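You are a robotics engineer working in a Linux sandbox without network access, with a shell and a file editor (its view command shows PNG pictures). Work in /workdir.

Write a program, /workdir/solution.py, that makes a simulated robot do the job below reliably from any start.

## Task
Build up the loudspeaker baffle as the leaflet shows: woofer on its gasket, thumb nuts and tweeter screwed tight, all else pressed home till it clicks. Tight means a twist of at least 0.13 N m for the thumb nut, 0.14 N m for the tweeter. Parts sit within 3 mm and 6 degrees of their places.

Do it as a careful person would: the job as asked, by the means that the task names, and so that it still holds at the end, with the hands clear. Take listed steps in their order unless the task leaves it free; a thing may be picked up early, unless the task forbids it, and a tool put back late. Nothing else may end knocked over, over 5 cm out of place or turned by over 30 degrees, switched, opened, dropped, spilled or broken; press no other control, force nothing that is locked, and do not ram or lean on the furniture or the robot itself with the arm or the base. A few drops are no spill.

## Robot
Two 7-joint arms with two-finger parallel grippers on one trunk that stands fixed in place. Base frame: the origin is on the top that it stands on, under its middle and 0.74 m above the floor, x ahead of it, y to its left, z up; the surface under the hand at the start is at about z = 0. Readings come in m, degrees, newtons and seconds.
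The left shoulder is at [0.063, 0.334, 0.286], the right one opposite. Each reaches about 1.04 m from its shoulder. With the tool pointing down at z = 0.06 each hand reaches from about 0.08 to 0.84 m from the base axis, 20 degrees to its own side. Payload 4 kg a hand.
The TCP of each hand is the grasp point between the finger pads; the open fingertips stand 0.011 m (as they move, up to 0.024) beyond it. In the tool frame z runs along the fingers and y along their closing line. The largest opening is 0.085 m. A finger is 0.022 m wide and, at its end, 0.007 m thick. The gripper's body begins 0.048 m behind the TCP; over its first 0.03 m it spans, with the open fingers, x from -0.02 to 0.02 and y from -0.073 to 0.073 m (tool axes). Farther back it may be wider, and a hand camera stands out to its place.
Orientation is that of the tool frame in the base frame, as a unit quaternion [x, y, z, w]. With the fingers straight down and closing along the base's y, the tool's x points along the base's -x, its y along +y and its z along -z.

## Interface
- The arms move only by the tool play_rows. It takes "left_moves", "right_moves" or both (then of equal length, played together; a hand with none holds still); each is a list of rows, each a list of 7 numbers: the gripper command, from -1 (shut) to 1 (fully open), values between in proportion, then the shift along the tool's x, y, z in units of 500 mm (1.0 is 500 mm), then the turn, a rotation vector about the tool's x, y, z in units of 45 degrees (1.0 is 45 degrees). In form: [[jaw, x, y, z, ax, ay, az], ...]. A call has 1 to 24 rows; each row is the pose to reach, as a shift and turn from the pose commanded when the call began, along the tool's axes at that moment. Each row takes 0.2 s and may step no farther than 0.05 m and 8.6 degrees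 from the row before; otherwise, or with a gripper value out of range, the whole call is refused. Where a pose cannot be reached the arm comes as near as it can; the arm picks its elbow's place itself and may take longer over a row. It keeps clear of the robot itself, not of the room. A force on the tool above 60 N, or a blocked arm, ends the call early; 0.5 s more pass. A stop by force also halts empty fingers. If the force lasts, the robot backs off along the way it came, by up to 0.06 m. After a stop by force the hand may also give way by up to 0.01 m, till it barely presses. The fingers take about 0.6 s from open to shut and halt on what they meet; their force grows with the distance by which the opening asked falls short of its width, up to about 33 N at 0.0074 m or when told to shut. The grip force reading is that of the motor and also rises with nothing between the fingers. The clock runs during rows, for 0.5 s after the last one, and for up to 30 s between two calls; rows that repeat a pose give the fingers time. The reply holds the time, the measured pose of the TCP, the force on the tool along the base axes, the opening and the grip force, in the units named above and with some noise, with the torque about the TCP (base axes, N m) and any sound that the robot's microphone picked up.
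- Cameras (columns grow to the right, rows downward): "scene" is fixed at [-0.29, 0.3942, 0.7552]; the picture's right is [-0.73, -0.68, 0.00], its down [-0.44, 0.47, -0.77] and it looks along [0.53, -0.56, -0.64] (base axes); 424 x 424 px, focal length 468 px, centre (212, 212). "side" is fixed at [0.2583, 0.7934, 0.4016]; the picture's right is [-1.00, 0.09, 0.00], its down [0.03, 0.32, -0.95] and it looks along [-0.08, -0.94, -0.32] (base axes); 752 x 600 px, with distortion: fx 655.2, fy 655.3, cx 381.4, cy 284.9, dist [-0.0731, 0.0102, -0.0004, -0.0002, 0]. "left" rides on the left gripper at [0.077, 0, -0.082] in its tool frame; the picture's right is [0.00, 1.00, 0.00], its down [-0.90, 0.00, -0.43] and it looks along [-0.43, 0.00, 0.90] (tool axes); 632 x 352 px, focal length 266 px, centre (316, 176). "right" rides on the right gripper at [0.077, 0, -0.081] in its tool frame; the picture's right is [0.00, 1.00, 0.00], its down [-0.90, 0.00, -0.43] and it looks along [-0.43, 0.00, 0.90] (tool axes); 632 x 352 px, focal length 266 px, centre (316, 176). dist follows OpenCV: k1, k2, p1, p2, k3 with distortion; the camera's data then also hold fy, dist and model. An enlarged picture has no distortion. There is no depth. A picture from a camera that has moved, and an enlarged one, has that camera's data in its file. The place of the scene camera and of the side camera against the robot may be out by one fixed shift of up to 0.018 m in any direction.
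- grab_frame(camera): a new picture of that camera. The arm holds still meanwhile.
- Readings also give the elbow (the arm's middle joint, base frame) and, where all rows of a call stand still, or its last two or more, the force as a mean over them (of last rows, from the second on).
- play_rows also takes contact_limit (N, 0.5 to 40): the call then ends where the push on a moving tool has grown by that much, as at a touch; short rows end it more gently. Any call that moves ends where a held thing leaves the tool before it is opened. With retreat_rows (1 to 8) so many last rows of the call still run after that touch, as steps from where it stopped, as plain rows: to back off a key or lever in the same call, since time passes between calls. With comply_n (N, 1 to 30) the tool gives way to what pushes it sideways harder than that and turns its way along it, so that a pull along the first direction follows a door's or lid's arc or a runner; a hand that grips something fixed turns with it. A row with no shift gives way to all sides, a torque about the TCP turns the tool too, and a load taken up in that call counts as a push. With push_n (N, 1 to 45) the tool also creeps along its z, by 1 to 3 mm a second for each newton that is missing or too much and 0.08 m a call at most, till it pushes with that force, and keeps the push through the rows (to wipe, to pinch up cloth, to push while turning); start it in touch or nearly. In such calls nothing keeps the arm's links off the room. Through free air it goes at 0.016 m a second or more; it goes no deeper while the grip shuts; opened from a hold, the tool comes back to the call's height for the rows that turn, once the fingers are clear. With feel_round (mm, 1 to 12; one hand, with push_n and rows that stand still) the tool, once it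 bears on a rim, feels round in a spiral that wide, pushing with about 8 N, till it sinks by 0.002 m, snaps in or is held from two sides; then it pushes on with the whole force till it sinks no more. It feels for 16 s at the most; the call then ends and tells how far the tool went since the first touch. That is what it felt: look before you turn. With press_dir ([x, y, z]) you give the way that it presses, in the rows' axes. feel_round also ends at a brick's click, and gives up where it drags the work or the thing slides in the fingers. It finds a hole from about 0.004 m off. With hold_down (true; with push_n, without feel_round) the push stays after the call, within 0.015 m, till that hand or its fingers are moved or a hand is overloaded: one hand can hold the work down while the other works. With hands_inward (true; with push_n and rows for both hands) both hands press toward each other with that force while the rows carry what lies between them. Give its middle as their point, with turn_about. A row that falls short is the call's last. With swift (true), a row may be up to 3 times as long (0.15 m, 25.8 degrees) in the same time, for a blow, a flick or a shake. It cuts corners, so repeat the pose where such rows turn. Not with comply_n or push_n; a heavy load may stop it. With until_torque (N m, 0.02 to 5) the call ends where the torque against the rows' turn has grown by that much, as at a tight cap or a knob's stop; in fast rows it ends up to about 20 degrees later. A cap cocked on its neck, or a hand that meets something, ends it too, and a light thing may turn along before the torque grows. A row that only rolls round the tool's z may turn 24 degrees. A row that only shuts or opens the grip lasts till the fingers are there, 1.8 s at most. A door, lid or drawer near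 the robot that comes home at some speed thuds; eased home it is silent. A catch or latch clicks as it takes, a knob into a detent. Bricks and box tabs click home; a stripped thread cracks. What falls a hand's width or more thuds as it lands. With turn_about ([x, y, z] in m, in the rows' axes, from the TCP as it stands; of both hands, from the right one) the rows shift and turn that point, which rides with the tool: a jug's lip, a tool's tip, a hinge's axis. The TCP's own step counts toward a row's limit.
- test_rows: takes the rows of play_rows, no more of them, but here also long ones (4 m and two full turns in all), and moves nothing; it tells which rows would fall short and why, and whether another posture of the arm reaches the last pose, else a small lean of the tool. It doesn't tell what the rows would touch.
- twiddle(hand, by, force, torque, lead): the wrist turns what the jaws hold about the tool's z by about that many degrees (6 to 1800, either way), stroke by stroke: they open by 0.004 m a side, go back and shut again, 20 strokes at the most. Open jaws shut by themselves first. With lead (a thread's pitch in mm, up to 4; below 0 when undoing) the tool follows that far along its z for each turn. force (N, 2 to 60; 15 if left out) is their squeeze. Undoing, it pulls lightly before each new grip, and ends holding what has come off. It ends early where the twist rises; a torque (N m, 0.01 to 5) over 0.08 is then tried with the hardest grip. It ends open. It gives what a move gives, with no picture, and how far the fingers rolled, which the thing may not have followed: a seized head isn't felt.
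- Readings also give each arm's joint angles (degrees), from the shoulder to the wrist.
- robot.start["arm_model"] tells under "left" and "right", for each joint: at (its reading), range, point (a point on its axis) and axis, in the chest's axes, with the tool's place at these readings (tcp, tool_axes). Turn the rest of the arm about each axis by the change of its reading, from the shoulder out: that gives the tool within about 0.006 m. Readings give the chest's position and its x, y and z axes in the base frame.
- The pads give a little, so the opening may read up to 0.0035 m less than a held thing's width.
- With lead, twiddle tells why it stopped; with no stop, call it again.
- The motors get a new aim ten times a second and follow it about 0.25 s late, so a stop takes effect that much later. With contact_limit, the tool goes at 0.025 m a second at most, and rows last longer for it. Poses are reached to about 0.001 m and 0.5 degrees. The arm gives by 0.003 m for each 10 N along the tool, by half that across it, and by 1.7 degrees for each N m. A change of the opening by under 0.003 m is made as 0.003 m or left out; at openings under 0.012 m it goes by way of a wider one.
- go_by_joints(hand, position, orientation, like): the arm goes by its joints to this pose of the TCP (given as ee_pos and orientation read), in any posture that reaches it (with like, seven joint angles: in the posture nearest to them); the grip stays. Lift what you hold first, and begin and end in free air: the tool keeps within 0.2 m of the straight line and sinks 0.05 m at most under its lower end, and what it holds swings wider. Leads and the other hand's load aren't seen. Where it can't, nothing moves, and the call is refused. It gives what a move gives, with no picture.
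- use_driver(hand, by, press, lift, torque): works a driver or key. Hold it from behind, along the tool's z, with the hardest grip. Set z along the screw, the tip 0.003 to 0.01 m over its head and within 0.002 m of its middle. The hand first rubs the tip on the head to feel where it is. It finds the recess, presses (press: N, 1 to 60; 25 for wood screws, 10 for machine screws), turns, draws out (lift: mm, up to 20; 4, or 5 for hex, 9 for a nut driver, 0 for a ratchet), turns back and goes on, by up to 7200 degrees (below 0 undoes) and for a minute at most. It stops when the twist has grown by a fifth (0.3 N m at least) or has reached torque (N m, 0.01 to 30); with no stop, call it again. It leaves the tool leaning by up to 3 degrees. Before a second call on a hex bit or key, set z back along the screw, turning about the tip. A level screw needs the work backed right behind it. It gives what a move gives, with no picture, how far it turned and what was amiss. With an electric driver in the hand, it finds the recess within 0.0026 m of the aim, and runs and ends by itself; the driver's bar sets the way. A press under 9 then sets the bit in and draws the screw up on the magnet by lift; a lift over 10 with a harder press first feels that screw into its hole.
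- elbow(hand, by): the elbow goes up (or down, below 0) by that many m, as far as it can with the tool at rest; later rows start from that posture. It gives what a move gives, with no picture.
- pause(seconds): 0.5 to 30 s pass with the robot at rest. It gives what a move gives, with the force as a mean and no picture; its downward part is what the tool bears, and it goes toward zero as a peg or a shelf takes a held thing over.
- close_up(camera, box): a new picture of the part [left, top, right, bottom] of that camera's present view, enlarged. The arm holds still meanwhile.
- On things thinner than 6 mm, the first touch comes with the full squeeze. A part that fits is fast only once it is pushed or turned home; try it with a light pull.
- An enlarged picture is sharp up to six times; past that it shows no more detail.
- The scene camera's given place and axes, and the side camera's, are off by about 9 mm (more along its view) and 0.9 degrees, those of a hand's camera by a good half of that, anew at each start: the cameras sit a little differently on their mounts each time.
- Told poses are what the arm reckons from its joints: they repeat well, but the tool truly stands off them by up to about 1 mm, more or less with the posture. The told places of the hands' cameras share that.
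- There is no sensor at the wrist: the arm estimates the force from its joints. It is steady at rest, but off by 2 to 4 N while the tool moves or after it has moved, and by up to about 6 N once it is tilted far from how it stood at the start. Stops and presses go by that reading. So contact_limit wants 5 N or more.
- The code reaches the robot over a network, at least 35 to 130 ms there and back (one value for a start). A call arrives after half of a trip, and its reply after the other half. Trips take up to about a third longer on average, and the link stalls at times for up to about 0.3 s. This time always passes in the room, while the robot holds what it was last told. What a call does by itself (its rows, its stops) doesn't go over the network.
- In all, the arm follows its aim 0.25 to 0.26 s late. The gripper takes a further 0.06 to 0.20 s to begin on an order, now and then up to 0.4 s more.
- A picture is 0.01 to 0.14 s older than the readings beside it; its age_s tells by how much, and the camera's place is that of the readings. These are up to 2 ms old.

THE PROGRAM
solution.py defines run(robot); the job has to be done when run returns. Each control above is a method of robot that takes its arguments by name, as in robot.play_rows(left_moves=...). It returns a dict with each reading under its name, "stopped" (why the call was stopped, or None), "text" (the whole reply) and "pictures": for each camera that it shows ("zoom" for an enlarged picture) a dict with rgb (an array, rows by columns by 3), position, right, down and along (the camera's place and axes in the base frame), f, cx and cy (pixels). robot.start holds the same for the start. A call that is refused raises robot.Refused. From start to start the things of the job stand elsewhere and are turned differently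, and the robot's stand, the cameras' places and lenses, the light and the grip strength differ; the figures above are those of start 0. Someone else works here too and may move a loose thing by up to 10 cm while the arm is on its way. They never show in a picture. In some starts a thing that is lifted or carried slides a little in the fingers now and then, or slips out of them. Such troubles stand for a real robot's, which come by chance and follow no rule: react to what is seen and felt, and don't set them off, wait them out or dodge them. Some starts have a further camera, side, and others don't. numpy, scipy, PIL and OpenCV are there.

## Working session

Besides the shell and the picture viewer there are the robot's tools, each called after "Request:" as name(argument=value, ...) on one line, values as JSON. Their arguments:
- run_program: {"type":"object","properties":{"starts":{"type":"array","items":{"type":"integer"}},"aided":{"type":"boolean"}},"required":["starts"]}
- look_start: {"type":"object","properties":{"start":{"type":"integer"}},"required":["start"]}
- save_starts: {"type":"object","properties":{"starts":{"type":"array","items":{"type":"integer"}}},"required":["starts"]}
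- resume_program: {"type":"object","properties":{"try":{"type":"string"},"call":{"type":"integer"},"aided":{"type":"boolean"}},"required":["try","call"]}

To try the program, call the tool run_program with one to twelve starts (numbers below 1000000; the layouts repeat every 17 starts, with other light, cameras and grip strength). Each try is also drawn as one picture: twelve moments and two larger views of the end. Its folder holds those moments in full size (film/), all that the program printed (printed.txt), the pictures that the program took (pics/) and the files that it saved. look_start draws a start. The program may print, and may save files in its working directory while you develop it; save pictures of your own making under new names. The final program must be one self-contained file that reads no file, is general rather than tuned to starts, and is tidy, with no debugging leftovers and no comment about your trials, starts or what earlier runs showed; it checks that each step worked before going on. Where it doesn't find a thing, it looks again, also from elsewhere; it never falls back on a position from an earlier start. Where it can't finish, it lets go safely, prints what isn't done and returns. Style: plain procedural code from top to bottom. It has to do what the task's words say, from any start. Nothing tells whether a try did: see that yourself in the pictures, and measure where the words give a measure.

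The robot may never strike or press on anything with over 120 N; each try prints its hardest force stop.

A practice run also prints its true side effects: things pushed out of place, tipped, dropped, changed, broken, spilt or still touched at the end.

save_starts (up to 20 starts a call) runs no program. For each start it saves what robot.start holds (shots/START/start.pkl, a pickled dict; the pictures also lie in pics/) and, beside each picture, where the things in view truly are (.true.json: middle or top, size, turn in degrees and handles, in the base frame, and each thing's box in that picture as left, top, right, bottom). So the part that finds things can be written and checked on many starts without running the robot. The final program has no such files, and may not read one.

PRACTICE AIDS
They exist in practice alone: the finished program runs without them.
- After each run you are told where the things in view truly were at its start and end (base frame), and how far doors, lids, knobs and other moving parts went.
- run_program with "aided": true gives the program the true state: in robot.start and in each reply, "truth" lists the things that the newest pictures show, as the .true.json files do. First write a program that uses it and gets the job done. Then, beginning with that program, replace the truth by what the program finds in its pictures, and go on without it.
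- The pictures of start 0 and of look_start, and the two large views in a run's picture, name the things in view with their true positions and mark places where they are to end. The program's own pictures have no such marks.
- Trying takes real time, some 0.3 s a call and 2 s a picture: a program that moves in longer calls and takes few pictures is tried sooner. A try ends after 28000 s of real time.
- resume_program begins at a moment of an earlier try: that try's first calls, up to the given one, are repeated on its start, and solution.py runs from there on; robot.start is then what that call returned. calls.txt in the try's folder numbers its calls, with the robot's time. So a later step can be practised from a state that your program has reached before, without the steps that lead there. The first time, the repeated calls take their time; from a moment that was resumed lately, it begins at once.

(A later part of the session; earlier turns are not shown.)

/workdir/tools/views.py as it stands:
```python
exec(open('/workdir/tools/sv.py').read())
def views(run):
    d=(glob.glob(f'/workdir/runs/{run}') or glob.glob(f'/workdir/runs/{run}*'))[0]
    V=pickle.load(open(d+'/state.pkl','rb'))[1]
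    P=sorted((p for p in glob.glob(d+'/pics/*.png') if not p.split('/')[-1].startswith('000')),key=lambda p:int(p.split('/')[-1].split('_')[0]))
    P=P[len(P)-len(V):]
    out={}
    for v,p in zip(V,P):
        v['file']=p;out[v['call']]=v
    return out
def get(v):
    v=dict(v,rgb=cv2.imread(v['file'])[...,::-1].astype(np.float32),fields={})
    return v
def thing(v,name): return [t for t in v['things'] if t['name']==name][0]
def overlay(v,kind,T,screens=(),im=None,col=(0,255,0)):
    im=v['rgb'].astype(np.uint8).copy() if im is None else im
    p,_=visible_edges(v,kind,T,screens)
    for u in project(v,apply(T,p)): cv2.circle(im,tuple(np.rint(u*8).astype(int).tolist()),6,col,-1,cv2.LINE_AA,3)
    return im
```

```bash
cd /workdir; sed -n 1000,1545p solution.py
```

```text
def close_up(job, hand, points, margin):
    """A picture of the points and of a margin (m) round them."""
    camera = dict(job["lens"][hand], pose=tool_pose(job, hand) @ job["mount"][hand])
    pixels, size = project(camera, points), camera["size"]
    border = margin * camera["f"] / np.linalg.norm(points.mean(0) - camera["pose"][:3, 3])
    low, high = np.clip(pixels.min(0) - border, 0, size), np.clip(pixels.max(0) + border, 0, size)
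    extent = size * max(((high - low) / size).max(), 0.2)
    corner = np.clip((low + high - extent) / 2, 0, size - extent)
    return picture(job, hand, [*corner, *(corner + extent)])


def calibrate(job, hand):
    """Find how the camera truly sits on the hand, from where it sees the open fingers; False if it does not."""
    job["mount"][hand] = MOUNT
    whole = picture(job, hand)
    job["lens"][hand] = dict(f=whole["f"], centre=whole["centre"], size=np.array(whole["rgb"].shape[1::-1]))
    view = dict(picture(job, hand, (130, 190, 502, 352)), pose=MOUNT, screens=[])
    shifts = np.tile(np.eye(4), (21 * 21 * 31, 1, 1))
    shifts[:, :3, 3] = grid((12, 1.2), (12, 1.2), (18, 1.2)) * MM @ MOUNT[:3, :3].T
    scores = edge_scores(view, shifts, *visible_edges(view, OPEN_FINGERS, np.eye(4)), 1.6)
    fits = [refine(view, OPEN_FINGERS, shifts[k], MOUNT, [4 * MM] * 3 + [0.01] * 3) for k in np.argsort(-scores)[:12]]
    seen, share = max(fits, key=lambda fit: fit[1])
    job["mount"][hand] = inverse(seen) @ MOUNT
    return share > 0.7


def middle_of(kind, T):
    points = apply(T, skin(body(kind)))
    return (points.min(0) + points.max(0)) / 2


def in_front(job, thing):
    """What may hide the thing, as (solids, pose)."""
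    return [(masses(KINDS[t["name"]]), t["pose"]) for t in job["things"] if t is not thing]


def search(view, kind, T, frame, reach, screens):
    """The pose at which the outline best follows the picture's edges, within reach along and about the frame's axes."""
    points, directions = visible_edges(view, kind, T, screens, 8)
    if len(points) < 12:
        return T
    world = apply(T, points)
    pixel = np.median(np.linalg.norm(world - view["pose"][:3, 3], axis=1)) / view["f"]
    levers = np.array([1, 1, 1] + [np.percentile(np.linalg.norm(world - frame[:3, 3], axis=1), 80)] * 3)
    blur = np.clip((reach * levers).max() / pixel / 14, 1.0, 4.0)
    moves = grid(*zip(reach, np.maximum(1.5 * blur * pixel / levers, np.divide(reach, 12))))
    poses = np.tile(np.eye(4), (len(moves), 1, 1))
    poses[:, :3, :3], poses[:, :3, 3] = Rotation.from_rotvec(moves[:, 3:]).as_matrix(), moves[:, :3]
    poses = frame @ poses @ inverse(frame) @ T
    every = len(points) // 150 + 1
    return poses[edge_scores(view, poses, points[::every], directions[::every], blur).argmax()]


def match(view, kind, T, frame, likely, possible, screens=()):
    """Fit a part that is likely to be near T but may be farther off; its pose and the share of its edges seen."""
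    close = refine(view, kind, T, frame, likely, screens)
    if close[1] > 0.8:
        return close
    found = search(view, kind, T, frame, np.array(possible), screens)
    far = refine(view, kind, found, found @ inverse(T) @ frame, np.maximum(likely, 0.3 * np.array(possible)), screens)
    return far if far[1] > close[1] + 0.06 else close


def match_lying(view, kind, T, middle, reach, twist, screens):
    """Fit a part that rests within reach (m) and twist (degrees, about the middle) of T."""
    twist = 0 if spins_freely(kind, T) else np.radians(twist)
    return match(view, kind, T, pose(middle), [2 * MM, 2 * MM, 0.3 * MM, 0, 0, min(twist, 0.02)],
                 [reach, reach, 0, 0, 0, twist], screens)


def match_aslant(view, kind, T, screens, most):
    """Fit a part that lies near T but leans on something, by up to so many degrees more or less."""
    eye, middle, points = view["pose"][:3, 3], middle_of(kind, T), apply(T, skin(body(kind)))
    twist, fits = 0 if spins_freely(kind, T) else 0.1, []
    for tilt in np.radians(grid((most, 10), (most, 10), (0, 1))):
        move = pose(middle) @ nudge([0, 0, 0, *tilt]) @ pose(-middle)
        rise = points[:, 2].min() - apply(move, points)[:, 2].min()
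        frame = pose(middle + (eye - middle) * rise / (eye - middle)[2])
        S = frame @ pose(-middle) @ move @ T
        S = search(view, kind, S, frame, np.array([7 * MM, 7 * MM, 0, 0, 0, twist]), screens)
        for _ in range(2):
            S, share = refine(view, kind, S, frame, [2 * MM, 2 * MM, 3 * MM, 0.06, 0.06, 0.03], screens)
        fits.append((S, share))
    return max(fits, key=lambda fit: fit[1])


def put(job, thing, T):
    """Note where a thing is; all that is fitted to it goes along."""
    for t in job["things"]:
        if t["host"] is thing:
            put(job, t, T @ inverse(thing["pose"]) @ t["pose"])
    thing["pose"] = T


def locate(job, hand, thing):
    """Measure where a loose thing lies, from close by; False if it is not where it was."""
    kind, T, screens = KINDS[thing["name"]], thing["pose"], in_front(job, thing)
    view = close_up(job, hand, apply(T, skin(body(kind))), 15 * MM)
    if thing["ground"][2, 2] > 0.9999:
        S, share = match_lying(view, kind, T, middle_of(kind, T), 9 * MM, 15, screens)
        S = raised(S, T[2, 3] - S[2, 3])
    else:
        S, share = match_aslant(view, kind, T, screens, 10)
    if share > kind.get("sure", 0.48):
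        thing.update(pose=S, ground=S @ inverse(T) @ thing["ground"])
    return share > kind.get("sure", 0.48)


def follow_baffle(job, hand):
    """The baffle is loose on the bench: see where it is now."""
    baffle = named(job, "baffle")[0]
    T, share = match_lying(picture(job, hand), KINDS["baffle"], baffle["pose"], tool_pose(job, hand)[:3, 3],
                           8 * MM, 10, in_front(job, baffle))
    if share > 0.4:
        put(job, baffle, raised(T, -T[2, 3]))
    return share > 0.4


def see_load(job, view, likely=(1 * MM, 0.5 * MM, 1 * MM, 0.005, 0.03, 0.005)):
    """Measure how the load sits in the fingers; False if it is not seen there."""
    load = job["load"]
    tool = tool_pose(job, load["hand"])
    pinch = tool @ shift(0, 0, fingertip(opening(job, load["hand"])) - 8 * MM)
    kind = KINDS[load["thing"]["name"]]
    T, share = match(view, kind, tool @ load["held"], pinch, likely, [9 * MM, 0, 9 * MM, 0, 0.3, 0],
                     in_front(job, load["thing"]))
    if share > kind.get("sure", 0.48):
        load["thing"]["pose"], load["held"] = T, inverse(tool) @ T
    return share > kind.get("sure", 0.48)


def match_host(job, view, host, place, likely):
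    """Fit the thing that takes a part, with all that is printed on it: roughly first, then closely."""
    kind, T = KINDS[host["name"]], host["pose"]
    for reach, twist in ((7 * MM, 0.08), (1.8 * MM, 0)):
        T, share = match(view, dict(kind, lines=kind.get("printed", [])), T, pose((T @ place)[:3, 3]),
                         likely, [reach, reach, 0, 0, 0, twist], in_front(job, host))
    return T, share


def see_host(job, view, host, place):
    """Measure where the thing is that takes a part; False if it is not where it was."""
    T, share = match_host(job, view, host, place, [1.5 * MM, 1.5 * MM, 0.7 * MM, 0, 0, 0.005])
    if share > 0.35:
        root = host["host"] or host
        put(job, root, T @ inverse(host["pose"]) @ root["pose"])
    return share > 0.35


def see_load_from_side(job, view, host, place):
    """Measure the load in a picture of the other hand, whose camera is first placed by what it sees of the host."""
    T, share = match_host(job, view, host, place, [3 * MM, 3 * MM, 3 * MM, 0.004, 0.004, 0.01])
    view["pose"] = host["pose"] @ inverse(T) @ view["pose"]
    return share > 0.35 and see_load(job, view, (1.5 * MM, 0, 1.5 * MM, 0, 0.05, 0))


def side_views(job, hand, marks):
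    """Tool poses from which the hand's camera sees marks by the other hand's fingers from the side, the best first."""
    spot, worker = marks.mean(0), whole_hand(job, other(hand))
    samples = grid((180, 15), (8, 8), (90, 30), (15, 15), (0.03, 0.03)) + (0, 36, 0, 15, 0.22)
    bearing, rise, roll, lean = np.radians(samples[:, :4].T)
    rays = (about(Z, bearing) * about(Y, -rise)).apply(X)
    tools = np.tile(np.eye(4), (len(samples), 1, 1))
    tools[:, :3, :3] = (about(Z, bearing) * about(Y, lean) * about(Z, roll)).as_matrix() @ DOWN[:3, :3]
    eyes = spot + rays * samples[:, 4:]
    tools[:, :3, 3] = eyes - tools[:, :3, :3] @ MOUNT[:3, 3]
    seen = np.einsum("ni,nij->nj", -rays, tools[:, :3, :3] @ MOUNT[:3, :3])
    sideways = np.abs(rays @ worker[1][:3, 1])
    costs = strain(hand, tools) + 8 * np.abs(sideways - 0.7) + 10 * samples[:, 4] + 0.3 * np.abs(roll) + lean
    costs -= 3 * rays[:, 1] * SHOULDERS[hand][1]
    in_view = (np.abs(seen[:, :2]) < (0.9, 0.45) * seen[:, 2:]).all(1)
    good = np.flatnonzero(in_view & (sideways > 0.4) & np.isfinite(costs))
    bodies = obstacles(job) + [worker, (worker[0], raised(worker[1], 35 * MM))]
    good = good[clearance(bodies, tools[good], hand_balls(WIDEST)) > 15 * MM]
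    screens = in_front(job, job["load"]["thing"]) + [worker]
    for k in good:
        covered = [hidden(solids, apply(inverse(T), marks), apply(inverse(T), eyes[k]))
                   for solids, T in screens + [(pads(WIDEST), tools[k])]]
        costs[k] += 8 * np.any(covered, axis=0).mean()
    return tools[good[np.argsort(costs[good])]]


def watch(job, place):
    """Bring the free hand to where it sees the load's underside and its place from the side; False if it cannot."""
    hand, kind = other(job["load"]["hand"]), KINDS[job["load"]["thing"]["name"]]
    points = skin(body(kind), 4 * MM)
    points = points[points[:, 2] < 3 * MM]
    marks = apply(raised(place, kind["entry"] + 4 * MM), points)
    for tool in side_views(job, hand, marks)[:40:2]:
        way = way_to(job, hand, job["aim"][hand], tool, beside=whole_hand(job, other(hand)))
        if way and reachable(job, hand, way):
            job["jaw"][hand] = 1.0
            travel(job, hand, tool)
            return True
    return False


def see_in_place(job, hand, thing, host, place):
    """Measure a part that has been set on its place: its offset from there, or None if it is not seen there."""
    kind = KINDS[thing["name"]]
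    follow_baffle(job, hand)
    view = close_up(job, hand, apply(thing["pose"], skin(body(kind))), 30 * MM)
    see_host(job, view, host, place)
    T, share = match(view, kind, thing["pose"], pose(thing["pose"][:3, 3]), [0.4 * MM, 0.4 * MM, 3 * MM, 0.01, 0.01, 0],
                     [0, 0, 6 * MM, 0, 0, 0], in_front(job, thing))
    return apply(inverse(host["pose"] @ place), T[:3, 3]) if share > kind.get("sure", 0.48) else None


# ---------------------------------------------------------------- finding things

TILE = (105, 0, 527, 235)
GROUNDS = ["mat", "baffle", "gasket", "woofer", "board"]  # what a fallen part may lie on
BY_SIZE = ["woofer", "gasket", "board", "tweeter", "tube", "large coil", "small coil", "bass capacitor",
           "treble capacitor", "resistor", "nut"]


def uncovered(view, bodies):
    """Which pixels show none of these bodies."""
    mask = np.ones(view["rgb"].shape[:2], np.uint8)
    for solids, T in [*bodies, *view["screens"]]:
        for solid in solids:
            points = np.maximum(apply(T, skin([solid], max(solid[2].max() / 5, 2 * MM))), (-9, -9, 0))
            points = points[(points - view["pose"][:3, 3]) @ view["pose"][:3, 2] > 0.02]
            if len(points):
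                cv2.fillConvexPoly(mask, cv2.convexHull(np.rint(project(view, points)).astype(np.int32)), 0)
    return cv2.erode(mask, np.ones((5, 5)))


def mat_colour(view, mat, mask):
    """The mat's colour in this picture."""
    pixels = project(view, apply(mat, grid((0.15, 0.01), (0.34, 0.01), (0, 1))))
    columns, rows = np.rint(pixels[in_picture(view, pixels)]).astype(int).T
    colours = view["rgb"][rows, columns][mask[rows, columns] > 0]
    return np.median(colours, axis=0) if len(colours) > 20 else np.median(view["rgb"], axis=(0, 1))


def tinted(view, reference, tint):
    """Which pixels have a part's colour, given as ranges of brightness, redness and blueness against the mat's."""
    red, green, blue = np.log((cv2.GaussianBlur(view["rgb"], (0, 0), 1) + 1) / (reference + 1)).transpose(2, 0, 1)
    shades = np.dstack([green, red - green, blue - green])
    return ((shades > np.array(tint)[:, 0]) & (shades < np.array(tint)[:, 1])).all(2).astype(np.float32)


def level_map(view, mask, colour, z, pixel):
    """A picture's edges and colour marks within the mask, redrawn as a map of the level z, and each cell's place."""
    rows, columns = view["rgb"].shape[:2]
    eye = view["pose"][:3, 3]
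    corners = np.clip(on_level(view, [(0, 0), (columns, 0), (0, rows), (columns, rows)], z), eye - 0.55, eye + 0.55)
    x, y = np.meshgrid(*(np.arange(corners[:, k].min(), corners[:, k].max(), pixel) for k in (0, 1)))
    places = np.dstack([x, y, np.full(x.shape, z)])
    pixels = project(view, places).astype(np.float32)
    soft = cv2.GaussianBlur(np.dstack([view["rgb"], colour]), (0, 0), 0.4 * pixel * view["f"] / (eye[2] - z))
    chart = cv2.remap(soft, pixels, None, cv2.INTER_LINEAR, borderMode=cv2.BORDER_REPLICATE)
    layers = np.dstack([edge_field(dict(rgb=chart[..., :3], fields={}), 1.2), chart[..., 3]])
    return (layers * cv2.remap(mask, pixels, None, cv2.INTER_NEAREST)[..., None]).astype(np.float32), places


def pattern(kind, T, points, directions, pixel, half):
    """What a level map shows of a part at T: its edges, and its colour inside the rim but not outside."""
    out = np.zeros((2 * half + 1, 2 * half + 1, 3), np.float32)
    cells = np.rint(apply(T, points) / pixel).astype(int) + half
    dx, dy, _ = (directions @ T[:3, :3].T).T
    np.add.at(out, (cells[:, 1], cells[:, 0]), np.column_stack([dy * dy - dx * dx, -2 * dx * dy, 0 * dx]) / len(cells))
    foot = np.zeros(out.shape[:2], np.uint8)
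    for solid in body(kind):
        corners = np.rint(apply(T, skin([solid], solid[2].max() / 2))[:, :2] / pixel).astype(np.int32) + half
        cv2.fillConvexPoly(foot, cv2.convexHull(corners), 1)
    inside, outside = foot - cv2.erode(foot, np.ones((11, 11))), cv2.dilate(foot, np.ones((9, 9))) - foot
    out[..., 2] = 2 * inside / inside.sum() - outside / outside.sum()
    return out


def likely_poses(view, mask, colour, kind, T):
    """The poses, lying as at T, that best suit the picture's edges and colours, each with its score; the best first."""
    spread = apply(T, skin(body(kind)))[:, :2]
    radius = np.linalg.norm(spread, axis=1).max()
    pixel = max(radius / 30, 1 * MM)
    points, directions = outline(kind, apply(inverse(T), 2 * Z), 1.5 * pixel)
    heights = apply(T, points)[:, 2]
    level = np.percentile(heights, 65)
    keep = (np.abs(heights - level) < 3 * pixel + 2 * MM) & (np.abs(directions @ T[2, :3]) < 0.5)
    layers, places = level_map(view, mask, colour, level, pixel)
    half = int(radius / pixel) + 6
    padded = np.pad(layers, ((half, half), (half, half), (0, 0)))
    best, best_yaw = np.full(layers.shape[:2], -1.0), np.zeros(layers.shape[:2])
    for yaw in yaws(kind, T, 180 / half):
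        shape = pattern(kind, spin(Z, yaw) @ T, points[keep], directions[keep], pixel, half)
        score = cv2.matchTemplate(padded, shape, cv2.TM_CCORR)
        best_yaw[score > best], best = yaw, np.maximum(score, best)
    peaks = np.argwhere((best >= cv2.dilate(best, np.ones((half, half)))) & (best > 1))
    found = [(best[r, c], pose(places[r, c] * (1, 1, 0)) @ spin(Z, best_yaw[r, c]) @ T) for r, c in peaks]
    return sorted(found, key=lambda f: -f[0])


def look_alikes(kind, T):
    """The poses that a part at T is easily mistaken for, T among them."""
    middle = apply(T, body(kind)[0][1])
    reverse = pose(middle) @ spin(Z, 180) @ pose(-middle) @ T
    return [T] if spins_freely(kind, T) or (kind["turn"] <= 180 and T[2, 2] > 0.99) else [T, reverse]


def best_of(fits, count):
    return sorted(fits, key=lambda fit: -fit[1])[:count]


def best_match(view, kind, T, reach, twist, screens):
    fits = [match_lying(view, kind, S, middle_of(kind, S), reach, twist, screens) for S in look_alikes(kind, T)]
    return max(fits, key=lambda fit: fit[1])


def is_over(solid, T, point, margin=0):
    """Whether the point lies over or under a solid's bounds."""
    return (np.abs(apply(inverse(T), point) - solid[1])[:2] < solid[2][:2] + margin).all()


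def top_of(solid, T):
    return apply(T, solid[1] + solid[2])[2]


def size_of(kind):
    return np.ptp(skin(body(kind)), axis=0).max()


def on_bench(job, point):
    x, y, _ = apply(inverse(named(job, "mat")[0]["pose"]), point)
    return x < 0.34 and -0.47 < y < 0.46 and point[0] > -0.05


def grounds(job, name, fallen):
    """The things on which a loose part of that name may lie."""
    return [t for t in job["things"] if (fallen and t["name"] in GROUNDS and t["name"] != name)
            or (t["name"], name) == ("stand", "gasket")]


def all_but(job, things):
    return [t for t in job["things"] if not any(t is u for u in things)]


def guesses(job, view, name, fallen):
    """Where a loose part may lie in this picture, as (share of its outline seen, pose); the best first."""
    kind, mat, beneath = KINDS[name], named(job, "mat")[0], grounds(job, name, fallen)
    others = [(KINDS[t["name"]], t["pose"]) for t in all_but(job, beneath)]
    mask = uncovered(view, [(body(k), T) for k, T in others] + [(FURNITURE, mat["pose"])])
    colour = tinted(view, view["mat"], kind["tint"])
    tops = [(KINDS[t["name"]]["solids"][0], t["pose"]) for t in beneath if t["name"] in ("mat", "baffle", "board")]
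    levels = [(0, None)] + [(top_of(*top), top) for top in tops] + [(8 * MM, None)] * (name == "gasket")
    found = []
    for level, top in levels:
        for rest in kind["rests"] + (kind.get("falls", []) if fallen else []):
            lying = raised(resting(kind, rest), level)
            found += [(score, T) for score, T in likely_poses(view, mask, colour, kind, lying)
                      if on_bench(job, T[:3, 3]) and (not top or is_over(*top, middle_of(kind, T)))]
    fits = []
    for score, T in sorted(found, key=lambda f: -f[0])[:12 if fallen else 8 * len(kind["rests"])]:
        S, share = best_match(view, kind, T, min(0.2 * size_of(kind), 16 * MM), 8, [(masses(k), T) for k, T in others])
        fits.append((share + 0.3 * score, share, raised(S, T[2, 3] - S[2, 3])))
    return [fit[1:] for fit in sorted(fits, key=lambda fit: -fit[0])]


def missing(job):
    """The names of the parts that are not all known, the large ones first."""
    return [name for name in BY_SIZE if len(named(job, name)) < sum(step[0] == name for step in STEPS)]


def look_for(job, hand, name, view):
    """Note a part that the picture shows lying as usual, if an enlarged picture confirms it; False if there is none."""
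    kind, screens = KINDS[name], in_front(job, None)
    for T in [T for share, T in guesses(job, view, name, False)[:3] if share > 0.45]:
        zoom = close_up(job, hand, apply(T, skin(body(kind))), 15 * MM)
        S, share = best_match(zoom, kind, T, 6 * MM, 8, screens)
        if share > 0.55:
            job["things"].append(dict(name=name, pose=raised(S, T[2, 3] - S[2, 3]), ground=np.eye(4), host=None))
            if name == "gasket" and not named(job, "stand"):
                S, _ = best_match(zoom, KINDS["stand"], pose(S[:3, 3] * (1, 1, 0)), 5 * MM, 45, screens)
                job["things"].append(dict(name="stand", pose=S, host=None))
            return True
    return False


def levels_near(job, name, point):
    """The heights on which a fallen part may have come to lie round a point, its own places among them."""
    kind, levels = KINDS[name], [0]
    reach = size_of(kind) / 2 + 5 * MM
    for t in grounds(job, name, True):
        levels += [top_of(solid, t["pose"]) for solid in KINDS[t["name"]]["solids"]
                   if is_over(solid, t["pose"], point, reach)]
    for part, host, place, _ in STEPS:
        for seat in [t["pose"] @ place for t in named(job, host) if part == name]:
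            levels += [seat[2, 3] + kind["seat"]] * int(np.linalg.norm((seat[:3, 3] - point)[:2]) < reach)
    return [z for k, z in enumerate(levels) if z < point[2] + 30 * MM and all(abs(z - y) > 2 * MM for y in levels[:k])]


def examine(job, name, view, spot, turn):
    """Look from close by at a spot that the picture shows, and try all ways in which a fallen part may lie there.

    Returns the share of its outline seen, its pose and the plane that it lies on.
    """
    kind = KINDS[name]
    size, fits = size_of(kind), []
    hand = go_over(job, spot, spot[2] + size + 70 * MM, turn)
    if not hand:
        return 0, None, None
    zoom = close_up(job, hand, spot[None], 0.6 * size + 15 * MM)
    screens = [(masses(KINDS[t["name"]]), t["pose"]) for t in all_but(job, grounds(job, name, True))]
    for level in levels_near(job, name, spot):
        for rank, rest in enumerate(kind["rests"] + kind.get("falls", [])):
            T = raised(resting(kind, rest), level)
            middle = on_level(view, project(view, spot), middle_of(kind, T)[2])
            for yaw in yaws(kind, T, 30):
                S = pose(middle * (1, 1, 0)) @ spin(Z, yaw) @ T
                S, share = match_lying(zoom, kind, S, middle, 0.1 * size + 5 * MM, 16, screens)
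                fits.append((share - 0.01 * rank, raised(S, T[2, 3] - S[2, 3]), shift(0, 0, level)))
    fits.sort(key=lambda fit: -fit[0])
    for _, T, ground in fits[:3] if 0.2 < fits[0][0] < 0.8 else ():
        for S in look_alikes(kind, T):
            aslant, share = match_aslant(zoom, kind, S, screens, 30)
            fits.append((share - 0.08, aslant, aslant @ inverse(S) @ ground))
    return max(fits, key=lambda fit: fit[0])


def look_for_fallen(job, name, view, turn, examined):
    """Note a part that the picture shows lying anyhow, if a look from close by confirms it; False if there is none."""
    for share, T in guesses(job, view, name, True)[:6]:
        spot = middle_of(KINDS[name], T)
        if share > 0.25 and not any(np.linalg.norm((spot - p)[:2]) < 12 * MM for p in examined):
            examined.append(spot)
            share, T, ground = examine(job, name, view, spot, turn)
            if share > 0.58:
                job["things"].append(dict(name=name, pose=T, ground=ground, host=None, fallen=True))
                return True
    return False


def forget_moved(job, view, hint):
    """Forget the loose parts round the hint that the picture does not show where they were."""
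    for thing in [t for t in job["things"] if t["name"] in BY_SIZE and not t["host"]]:
        kind, T = KINDS[thing["name"]], thing["pose"]
        middle = middle_of(kind, T)
        if np.linalg.norm((middle - hint)[:2]) < 0.15 and in_picture(view, project(view, middle), 20):
            if match_lying(view, kind, T, middle, 3 * MM, 3, in_front(job, thing))[1] < 0.45:
                job["things"] = all_but(job, [thing])


def go_over(job, point, height, turn, lean=0):
    """Bring a camera over a point of the bench, turned and leaning ahead by so many degrees; its hand, or None."""
    require(in_time(job), "the search takes too long")
    tools = np.array([shift(point[0], point[1], height + up) @ spin(Y, -lean) @ spin(Z, turn + extra) @ at(20, 0, 0)
                      for up in (0, 0.07) for extra in (0, 60, -60, 120, -120)]) @ DOWN
    tools = tools[clearance(obstacles(job), tools, hand_balls(WIDEST)) > ROOM]
    options = [(3 * k + strain(hand, tool[None])[0] + np.linalg.norm(point - SHOULDERS[hand]), hand, k)
               for k, tool in enumerate(tools) for hand in SHOULDERS]
    for cost, hand, k in sorted(options):
        way = np.isfinite(cost) and way_to(job, hand, job["aim"][hand], tools[k])
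        if way:
            park(job, other(hand))
            if reachable(job, hand, way):
                job["jaw"][hand] = 1.0
                travel(job, hand, tools[k])
                return hand
    return None


def baffle_shape(job):
    """The baffle's shape, with all that is fitted to it as bulk that hides some of its edges."""
    bulk = [(shape, apply(inverse(named(job, "baffle")[0]["pose"]) @ t["pose"], middle), half)
            for t in job["things"] if t["host"] for shape, middle, half in masses(KINDS[t["name"]])]
    return dict(KINDS["baffle"], bulk=bulk)


def note_place(job, name, T):
    """Note where one of the room's loose things stands on the bench."""
    if not named(job, name):
        job["things"].append(dict(name=name, pose=T, host=None))
    put(job, named(job, name)[0], raised(T, -T[2, 3]))


def find_baffle(job):
    """Find the baffle, wherever it lies, and the mat under it."""
    kind = baffle_shape(job)
    for point in ((0.44, -0.16, 0), (0.44, 0.1, 0), (0.4, -0.4, 0), (0.3, -0.16, 0)):
        hand = go_over(job, np.array(point), 0.33, 0)
        if not hand:
            continue
        view = picture(job, hand)
        colour = tinted(view, np.median(view["rgb"], axis=(0, 1)), kind["tint"])
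        rough = likely_poses(view, uncovered(view, []), colour, KINDS["baffle"], np.eye(4))
        fits = [best_match(view, kind, T, 10 * MM, 5, []) for _, T in rough[:4]]
        T, share = max(fits, key=lambda fit: fit[1], default=(None, 0))
        if share > 0.6 and not named(job, "mat"):
            middle = T[:3, 3] * (1, 1, 0)
            mat, mat_share = match_lying(view, KINDS["mat"], pose(middle), middle, 0.11, 6, [(masses(kind), T)])
            if mat_share > 0.55:
                note_place(job, "mat", mat)
        if share > 0.6 and named(job, "mat"):
            note_place(job, "baffle", T)
            return
    raise RuntimeError("the baffle and its mat are not to be seen")


def find_leaflet(job):
    """The leaflet stands loose somewhere behind the mat, in the way of the hands: see where it is now."""
    kind, mat = KINDS["leaflet"], named(job, "mat")[0]["pose"]
    stands = [mat @ at(174 + x, y, 0) @ spin(Z, yaw) @ kind["rests"][0]
              for x, y, yaw in grid((70, 70), (70, 70), (32, 8))]
    for point in ((0.06, 0, 0), (0, -0.1, 0), (0, 0.1, 0)):
        hand = go_over(job, apply(mat, point), 0.29, 0, 35)
        if not hand:
            continue
        view, screens = picture(job, hand, TILE), in_front(job, None)
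        for likely, sure in (([t["pose"] for t in named(job, "leaflet")], 0.78), (stands, 0.65)):
            fits = [match_lying(view, kind, T, T[:3, 3], 0.04, 4, screens) for T in likely]
            fits = [match_lying(view, kind, T, T[:3, 3], 0.015, 3, screens) for T, _ in best_of(fits, 5)]
            for T, share in best_of(fits, 1):
                if share > sure:
                    note_place(job, "leaflet", T)
                    return
    raise RuntimeError("the leaflet is not to be seen")


def find_parts(job, hint=None):
    """Look for all parts that are not known: round the hint first, then all over the bench, from several sides."""
    mat = named(job, "mat")[0]["pose"]
    lookouts = [] if hint is None else [(hint, 0.33, 0), (hint, 0.22, 90), (hint, 0.22, -90)]
    lookouts += [(apply(mat, (x, y, 0)), 0.33, 0)
                 for x, y in ((0.17, -0.2), (-0.12, -0.2), (-0.12, 0.18), (0.17, 0.18))]
    lookouts += [(apply(mat, (x, y, 0)), 0.26, turn)
                 for y, turn in ((-0.3, -90), (0, 0), (0.25, 90)) for x in (0.1, -0.16)]
    examined = {}
    for number, (point, height, turn) in enumerate(lookouts):
        hand = missing(job) and go_over(job, point, height, turn)
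        if not hand:
            continue
        view = picture(job, hand, TILE)
        view["mat"] = mat_colour(view, mat, uncovered(view, obstacles(job)))
        if hint is not None and number == 0:
            forget_moved(job, view, hint)
        for name in missing(job):
            spots = examined.setdefault((name, turn), [])
            while name in missing(job) and (look_for(job, hand, name, view) if hint is None and number < 4
                                            else look_for_fallen(job, name, view, turn, spots)):
                pass


# ---------------------------------------------------------------- taking a part and setting it down
```

```bash
cd /workdir; sed -n 1545,2004p solution.py; cat /tmp/t10.py
```

```text
# ---------------------------------------------------------------- taking a part and setting it down

UNSEEN = "the part is nowhere to be seen"


def note_exit(job, hand, gap, away):
    """Before the hand goes into a tight place, note how it gets out: the opening, the direction and the height."""
    job["exit"][hand] = gap, away, job["aim"][hand][2, 3]


def back_out(job, hand):
    _, away, height = job["exit"].pop(hand)
    goal = pose(away * max(height - job["aim"][hand][2, 3], 0) / away[2]) @ job["aim"][hand]
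    stopped = straight(job, hand, goal, 0.02)["stopped"]
    require(not stopped or ("left the tool" in stopped and not job["load"]), "the hand was stopped as it drew back")
    if not near(tool_pose(job, hand), goal, 3 * MM, 2):
        settle(job, hand, goal)


def let_go(job, hand):
    set_jaws(job, hand, job["exit"][hand][0])
    job["load"] = None
    back_out(job, hand)


def holds(job, load):
    return -4.5 * MM < opening(job, load["hand"]) - load["width"] < 2 * MM


def forget(job, thing, place):
    """The thing is not where it was thought to be; it has to be looked for round that place."""
    job["things"] = all_but(job, [thing])
    job["hint"] = np.array([place[0], place[1], 0])


def workable(job, thing, plan):
    """Whether there are clear ways for a plan, and the arm says that it can go them."""
    hand, grip, kind = plan["hand"], plan["grip"], KINDS[thing["name"]]
    grasp, end = plan["start"] @ grip, plan["end"] @ grip
    above, over = pose(plan["taking"][1]) @ grasp, raised(end, kind["entry"] + 10 * MM)
    there = way_to(job, hand, job["aim"][hand], above)
    onward = there and way_to(job, hand, above, over, dict(thing=thing, held=inverse(grip)), plan["width"])
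    if not onward or not all(way_to(job, hand, T, parking(hand)) for T in (above, pose(plan["leaving"][1]) @ end)):
        return False
    park(job, other(hand))
    tools = sample(there, 10) + [grasp, above] + sample(onward, 10) + [end, pose(plan["leaving"][1]) @ end]
    return reachable(job, hand, tools)


def choose(job, name, goal, tried):
    """The loose part of that name that is easiest to bring to the goal, and the plan for it."""
    loose = [t for t in named(job, name) if not t["host"]]
    require(loose, UNSEEN)
    options = [(plan["cost"] + 4 * sum(near(plan["start"] @ plan["grip"], T, 0.03, 20) for T in tried)
                - 15 * t.get("fallen", False), t, plan) for t in loose for plan in plans_for(job, t, goal)]
    options.sort(key=lambda option: option[0])
    for _ in range(2):
        for _, thing, plan in options[:25]:
            if workable(job, thing, plan):
                return thing, plan
        park_both(job)
    forget(job, loose[-1], loose[-1]["pose"][:3, 3])
    raise RuntimeError("no way to take the " + name)


def take(job, thing, plan):
    """Pick the thing up; it is the job's load from then on."""
    hand, (gap, away) = plan["hand"], plan["taking"]
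    thing["pose"] = plan["start"]
    job["jaw"][hand] = 1.0
    travel(job, hand, pose(away) @ thing["pose"] @ plan["grip"])
    if not locate(job, hand, thing):
        forget(job, thing, thing["pose"][:3, 3])
        raise RuntimeError("the part is not where it was")
    goal = thing["pose"] @ plan["grip"]
    note_exit(job, hand, gap, away)
    set_jaws(job, hand, gap)
    settle(job, hand, pose(0.8 * away) @ goal)
    straight(job, hand, goal, contact_limit=7)
    trust(job, near(tool_pose(job, hand), goal, 3 * MM, 3), "the fingers met something")
    set_jaws(job, hand, 0)
    held = nudge(difference(tool_pose(job, hand), goal) * (1, 0, 1, 0, 1, 0)) @ inverse(plan["grip"])
    job["load"] = dict(plan, thing=thing, held=held, start=thing["pose"])
    require(holds(job, job["load"]), "the fingers did not get the part")
    back_out(job, hand)


def has_room(job, tool):
    """Whether the hand with the load can stand so."""
    load = job["load"]
    room = clearance(obstacles(job, load["thing"]), tool[None], hand_balls(load["width"]))[0]
    return room > -3.5 * MM and np.isfinite(strain(load["hand"], tool[None])[0])


def look_at_load(job, hand, *places):
    """An enlarged picture of the load and of the places where it is to go."""
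    load = job["load"]
    load["thing"]["pose"] = tool_pose(job, load["hand"]) @ load["held"]
    points = skin(body(KINDS[load["thing"]["name"]]))
    return close_up(job, hand, np.concatenate([apply(T, points) for T in (load["thing"]["pose"], *places)]), 28 * MM)


def set_down(job, end, ground, leaving):
    """Lay the load on the bench, in the given pose or as near to it as the grip allows."""
    load = job["load"]
    hand, (gap, away) = load["hand"], leaving
    travel(job, hand, pose(away) @ end @ load["grip"], load)
    note_exit(job, hand, gap, away)
    see_load(job, look_at_load(job, hand))
    goal = end @ inverse(load["held"])
    goal = goal if has_room(job, goal) else end @ load["grip"]
    straight(job, hand, pose(0.8 * away) @ goal)
    if not straight(job, hand, raised(goal, 6 * MM), contact_limit=6)["stopped"]:
        straight(job, hand, raised(goal, -6 * MM), 1 * MM, contact_limit=5)
    load["thing"].update(pose=end, ground=ground)
    let_go(job, hand)


def recover(job):
    """After a broken-off attempt, get back to empty hands out of the way.

    A load goes back to where it came from; if that has failed once, it is laid down where the hand is.
    """
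    load = job["load"]
    hand = load and load["hand"]
    if load and holds(job, load) and not load.get("returning"):
        load["returning"] = True
        park(job, other(hand))
        if hand in job["exit"]:
            back_out(job, hand)
        set_down(job, load["start"], load["thing"]["ground"], load["taking"])
    elif load:
        if holds(job, load):
            straight(job, hand, raised(job["aim"][hand], -job["aim"][hand][2, 3]), 4 * MM, contact_limit=5)
        gap = load["taking"][0] if holds(job, load) else opening(job, hand)
        job["exit"].setdefault(hand, (gap, Z, job["aim"][hand][2, 3] + BACK))
        forget(job, load["thing"], tool_pose(job, hand)[:3, 3])
        job["load"] = None
    for hand in list(job["exit"]):
        let_go(job, hand)
    park_both(job)


# ---------------------------------------------------------------- fitting a part

def line_up(job, host, place, watched):
    """Hold the load just over its place, by sight; the tool's pose with the part right home."""
    load = job["load"]
    hand, kind = load["hand"], KINDS[load["thing"]["name"]]
    goal = host["pose"] @ place @ inverse(load["held"])
    for _ in range(3):
        settle(job, hand, raised(goal, kind["entry"] + 5 * MM))
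        view = look_at_load(job, hand, host["pose"] @ place)
        require(watched or see_load(job, view), "the part is not seen in the fingers")
        trust(job, see_host(job, view, host, place), "its place is not seen")
        if watched:
            side = look_at_load(job, other(hand), host["pose"] @ place)
            seen = see_load_from_side(job, side, host, place) or see_load(job, view)
            require(seen, "the part is not seen in the fingers")
        before, goal = goal, host["pose"] @ place @ inverse(load["held"])
        require(has_room(job, goal), "the part has shifted too far in the fingers")
        if near(before, goal, 1.5 * MM, 1.5):
            break
    return goal


def lower(job, hand, goal, kind):
    """Lower the load gently; how far over the goal it comes to bear."""
    settle(job, hand, raised(goal, kind["entry"] + 1.5 * MM), 0.5 * MM)
    straight(job, hand, raised(goal, -1 * MM), (kind["entry"] + 3 * MM) / 18, contact_limit=5)
    return tool_pose(job, hand)[2, 3] - goal[2, 3]


def push_down(job, hand, goal, force, **options):
    """Push straight down with a force; how far over the goal the tool is then."""
    tool = job["aim"][hand]
    play(job, hand, [tool] * 6, push_n=force, press_dir=(-tool[2, :3]).tolist(), **options)
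    return tool_pose(job, hand)[2, 3] - goal[2, 3]


def feel_in(job, hand, goal, kind):
    """Lower the load till it sits in its place, feeling round for the way in; False if it does not."""
    enough = kind["seat"] + 2 * MM
    return (lower(job, hand, goal, kind) < enough or push_down(job, hand, goal, 9) < enough
            or push_down(job, hand, goal, 10, feel_round=3) < enough)


def plug_in(job, hand, goal, kind):
    """Push the load's legs into their holes till it clicks or goes no farther; False if they miss."""
    left = lower(job, hand, goal, kind)
    for force, highest in ((9, 10 * MM), (14, 9 * MM), (20, 6.3 * MM), (27, 5.5 * MM)):
        if left < highest and not job["clicked"]:
            left = push_down(job, hand, goal, force)
    return job["clicked"] or left < 3 * MM


def check_thread(job, goal, kind):
    """A threaded part that slides right down to its seat is upside down, and has to be turned over first."""
    load = job["load"]
    if tool_pose(job, load["hand"])[2, 3] - goal[2, 3] < kind["seat"] / 2:
        flip = shift(0, 0, kind["top"]) @ UPSIDE_DOWN
        load.update(held=load["held"] @ flip, grip=inverse(flip) @ load["grip"], start=load["start"] @ flip)
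        load["thing"]["fallen"] = True
        raise RuntimeError("the part is upside down")


def set_in(job, host, place, how):
    """Bring the load to its place and let go of it there."""
    load = job["load"]
    hand, thing = load["hand"], load["thing"]
    kind = KINDS[thing["name"]]
    place = place @ spin(Z, heading((inverse(host["pose"] @ place) @ load["end"])[:2, 0]))
    travel(job, hand, raised(load["end"], kind["entry"] + 10 * MM) @ inverse(load["held"]), load)
    note_exit(job, hand, load["leaving"][0], Z)
    thing["pose"] = tool_pose(job, hand) @ load["held"]
    leaning = tool_pose(job, hand)[2, 2] > -np.cos(np.radians(20))
    watched = (leaning or how == "plug") and watch(job, host["pose"] @ place)
    for _ in range(5):
        goal = line_up(job, host, place, watched)
        if (plug_in if how == "plug" else feel_in)(job, hand, goal, kind):
            if how == "screw":
                check_thread(job, goal, kind)
            job["exit"][hand] = *load["leaving"], job["aim"][hand][2, 3] + load["leaving"][1][2]
            thing.update(pose=raised(host["pose"] @ place, kind["seat"]), host=host)
            let_go(job, hand)
            return
        straight(job, hand, raised(job["aim"][hand], 10 * MM), 4 * MM)
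    raise RuntimeError("the part does not go in")


# ---------------------------------------------------------------- making a part fast

def stand_over(job, thing, tool, width, turn=15):
    """Bring a hand upright over the thing, in the given tool pose or turned from it in such steps; the hand."""
    tools = np.array([tool @ spin(Z, angle) for angle in range(0, 360, turn)])
    options = []
    for hand in SHOULDERS:
        costs, gaps, _ = ease(hand, tools, width, obstacles(job, thing))
        options += [(cost + np.dot(apart(job["aim"][hand], T), (3, 0.003)), hand, gap, raised(T, BACK))
                    for cost, gap, T in zip(costs, gaps, tools) if np.isfinite(cost)]
    for _, hand, gap, above in sorted(options, key=lambda option: option[0])[:30]:
        way = way_to(job, hand, job["aim"][hand], above)
        if way:
            park(job, other(hand))
            if reachable(job, hand, sample(way, 20) + [raised(above, -BACK)]):
                job["jaw"][hand] = 1.0
                travel(job, hand, above)
                note_exit(job, hand, gap, Z)
                return hand
    raise RuntimeError("no way to get over the " + thing["name"])


def check_in_place(job, hand, thing, host, place):
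    """How high the thing is seen to stand over its place; one that is not there counts as loose again."""
    offset = see_in_place(job, hand, thing, host, place)
    if offset is None or np.linalg.norm(offset[:2]) > 2.5 * MM:
        forget(job, thing, thing["pose"][:3, 3])
        raise RuntimeError("the part is not on its place")
    return offset[2]


def over_middle(job, hand, T, height):
    """The tool's pose, turned as it is now, upright and at a height over the origin of T."""
    return pose(apply(T, height * Z), axes(-Z, job["aim"][hand][:3, 0]))


def touch_top(job, hand, thing, home):
    """Lay the fingertips on the part's top; how far over its home it stands."""
    kind = KINDS[thing["name"]]
    span = kind.get("span", 0)
    touch = over_middle(job, hand, home, kind["top"] + fingertip(span))
    straight(job, hand, raised(touch, 0.8 * BACK))
    set_jaws(job, hand, span)
    straight(job, hand, raised(touch, 12 * MM), contact_limit=7)
    for _ in range(2):
        straight(job, hand, raised(touch, -3 * MM), 1 * MM, contact_limit=5)
        left = tool_pose(job, hand)[2, 3] - touch[2, 3]
        if left < kind["seat"] / 2 + 1 * MM:
            break
    return left


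def press_home(job, thing, host, place):
    """Press on the part's top with the fingertips till it clicks."""
    kind = KINDS[thing["name"]]
    span = kind.get("span", 0)
    hand = stand_over(job, thing, thing["pose"] @ shift(0, 0, kind["top"] + fingertip(span)) @ DOWN, span)
    check_in_place(job, hand, thing, host, place)
    left = touch_top(job, hand, thing, host["pose"] @ place)
    require(left < 6.5 * MM, "the part stands too high to be pressed")
    home = raised(tool_pose(job, hand), -left)
    for force in (18, 24, 30, 40):
        left = push_down(job, hand, home, force)
        if job["clicked"]:
            break
    back_out(job, hand)
    thing["presses"] = thing.get("presses", 0) + 1
    require(job["clicked"] or (thing["presses"] > 1 and left < 1.5 * MM), "the part does not click home")


def twiddle(job, hand, by, pitch):
    """Turn a part along its thread; whether the twist rose to what is asked."""
    reply = command(job, "twiddle", hand=hand, by=by, force=15, torque=TWIST, lead=pitch if by > 0 else -pitch)
    job["aim"][hand] = tool_pose(job, hand)
    require(opening(job, hand) > 10 * MM, "the fingers did not get the part")
    return "twist" in (reply["stopped"] or "")


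def nip_up(job, hand, degrees):
    """Give a part that has met its seat a last small turn with the hardest grip."""
    set_jaws(job, hand, 0)
    play(job, hand, [job["aim"][hand] @ spin(Z, a) for a in np.arange(4, degrees + 1, 4)])


def screw_tight(job, thing, host, place):
    """Turn the part down its thread till it is tight, and feel that it is down."""
    kind = KINDS[thing["name"]]
    width = kind["holds"][0]["width"]
    height = kind["floor"] + 2 * MM + fingertip(width)
    hand = stand_over(job, thing, thing["pose"] @ shift(0, 0, height) @ DOWN, width)
    check_in_place(job, hand, thing, host, place)
    goal, gap = over_middle(job, hand, thing["pose"], height), job["exit"][hand][0]
    set_jaws(job, hand, gap)
    settle(job, hand, raised(goal, 0.8 * BACK))
    require(not straight(job, hand, goal, contact_limit=7)["stopped"], "the fingers met something")
    try:
        if thing.pop("jammed", False):
            twiddle(job, hand, -150, kind["pitch"])
            set_jaws(job, hand, gap)
        tight = any(twiddle(job, hand, 1800, kind["pitch"]) for _ in range(4))
        if tight:
            unwind(job, hand, goal)
            nip_up(job, hand, kind["nip"])
    finally:
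        set_jaws(job, hand, gap)
        straight(job, hand, raised(job["aim"][hand], 0.8 * BACK))
        unwind(job, hand, goal)
    left = touch_top(job, hand, thing, host["pose"] @ place)
    back_out(job, hand)
    thing.update(pose=raised(host["pose"] @ place, max(left, 0)), jammed=left > 2.2 * MM)
    require(tight and not thing["jammed"], "the part is not tight on its seat")


def make_room(job):
    """Where the leaflet leaves a leaning hand too little room, draw the baffle a little nearer by its board."""
    baffle, board, leaflet = (named(job, name)[0] for name in ("baffle", "board", "leaflet"))
    lacking = 150 * MM - (leaflet["pose"][0, 3] - board["pose"][0, 3])
    if lacking < 10 * MM or baffle.get("drawn"):
        return
    width, move = KINDS["board"]["holds"][0]["width"], shift(-min(lacking, 28 * MM), 0, 0)
    grip = shift(0, 0, 4 * MM + fingertip(width)) @ spin(Z, 90) @ DOWN
    hand = stand_over(job, board, board["pose"] @ grip, width, 180)
    trust(job, follow_baffle(job, hand), "the baffle is not where it was")
    goal = min((board["pose"] @ grip @ spin(Z, a) for a in (0, 180)), key=lambda T: apart(T, job["aim"][hand])[1])
    set_jaws(job, hand, job["exit"][hand][0])
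    settle(job, hand, raised(goal, 0.8 * BACK))
    require(not straight(job, hand, goal, contact_limit=7)["stopped"], "the fingers met something")
    set_jaws(job, hand, 0)
    baffle["drawn"] = job["clicked"] = True
    straight(job, hand, move @ goal, 3 * MM, rest=2)
    put(job, baffle, move @ baffle["pose"])
    let_go(job, hand)
    set_jaws(job, hand, WIDEST)
    board["popped"], job["clicked"] = not job["clicked"], False
    trust(job, follow_baffle(job, hand), "the baffle is not where it was drawn")


def attempt_step(job, name, host, place, how, tried):
    """Do what is still to be done of a step."""
    if job["unsure"]:
        job["unsure"] = False
        find_baffle(job)
        find_leaflet(job)
    if how == "plug":
        make_room(job)
    if host.get("popped"):
        press_home(job, host, host["host"], inverse(host["host"]["pose"]) @ host["pose"])
        host["popped"] = False
    there = [t for t in named(job, name) if t["host"] and apart(t["pose"], host["pose"] @ place)[0] < 0.015]
    if missing(job) and (job["hint"] is not None or not (there or [t for t in named(job, name) if not t["host"]])):
        hint, job["hint"] = job["hint"], None
        find_parts(job, hint)
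    for _ in range(0 if there else 4):
        thing, plan = choose(job, name, host["pose"] @ place, tried)
        tried.append(plan["start"] @ plan["grip"])
        take(job, thing, plan)
        if plan["final"]:
            job["clicked"] = False
            set_in(job, host, place, how)
            there = [thing]
            break
        set_down(job, plan["end"], np.eye(4), plan["leaving"])
    require(there, "the part cannot be taken the right way")
    thing = there[0]
    if how == "screw":
        screw_tight(job, thing, host, place)
    elif how == "lay":
        hand = min(SHOULDERS, key=lambda h: apart(job["aim"][h], thing["pose"])[0])
        set_jaws(job, hand, WIDEST)
        require(check_in_place(job, hand, thing, host, place) < 2.5 * MM, "the part is not down on its seat")
    else:
        press_home(job, thing, host, place)
    thing["pose"] = raised(thing["pose"], (host["pose"] @ place)[2, 3] - thing["pose"][2, 3])


def do_step(job, name, host, place, how):
    """Try a step till it is done; None then, else what stood in the way."""
    tried, troubles = [], []
    job.update(clicked=False, begun=job["reading"]["time_s"])
    while len(troubles) < 9 and troubles.count(UNSEEN) < 2 and in_time(job):
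        try:
            if troubles:
                recover(job)
            attempt_step(job, name, named(job, host)[0], place, how, tried)
            return None
        except (RuntimeError, job["robot"].Refused) as error:
            troubles.append(str(error))
    return troubles[-1]


# ---------------------------------------------------------------- the job

def new_job(robot):
    job = dict(robot=robot, reading=robot.start, begun=robot.start["time_s"], jaw=dict(left=1.0, right=1.0), mount={},
               lens={}, things=[], exit={}, load=None, hint=None, unsure=False, clicked=False)
    job["aim"] = {hand: tool_pose(job, hand) for hand in SHOULDERS}
    return job


def get_ready(job):
    """Calibrate the hands' cameras and find all things; None then, else what stood in the way."""
    try:
        for hand in ("right", "left"):
            for turn in (0, 20, -20):
                straighten(job, hand, parking(hand) @ spin(Z, turn))
                if calibrate(job, hand):
                    break
            else:
                return "the " + hand + " camera does not show its fingers"
        find_baffle(job)
        find_leaflet(job)
        find_parts(job)
    except (RuntimeError, job["robot"].Refused) as error:
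        return str(error)
    return None


def run(robot):
    job = new_job(robot)
    to_do = list(STEPS)
    trouble = get_ready(job)
    while to_do and not trouble:
        trouble = do_step(job, *to_do[0])
        if not trouble:
            print("fitted:", to_do.pop(0)[0])
    for _ in range(3):
        with suppress(RuntimeError, robot.Refused):
            recover(job)
    if trouble:
        print("not done:", ", ".join(step[0] for step in to_do), "-", trouble)
exec(open('/workdir/tools/survey.py').read())
S,_=pickle.load(open('/workdir/runs/025_start36/state.pkl','rb'))
job=state('/workdir/runs/025_start36',99); V=views=None
exec(open('/workdir/tools/views.py').read().split('\n',1)[1])
V=views('025_start36/'); T=V[728]['exam'][4]
job['things'].append(dict(name='tube',pose=T,ground=V[728]['exam'][5],host=None,fallen=True))
L=named(job,'leaflet')[0]
L['pose'],sh=match_lying(get(V[687]),KINDS['leaflet'],L['pose'],L['pose'][:3,3],0.02,3,in_front(job,None)); print(sh,L['pose'][:3,3],heading(L['pose'][:3,1]))
goal=named(job,'baffle')[0]['pose']@STEPS[14][2]
t0=time.time();P=plans_for(job,job['things'][-1],goal);print(len(P),time.time()-t0)
for p in P[:8]: print(round(p['cost'],1),p['hand'],p['final'],p['width'],p['taking'],(p['start']@p['grip'])[:3,2:].T.ravel(),(p['end']@p['grip'])[:3,2:].T.ravel())
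print(sim(job,14))
```

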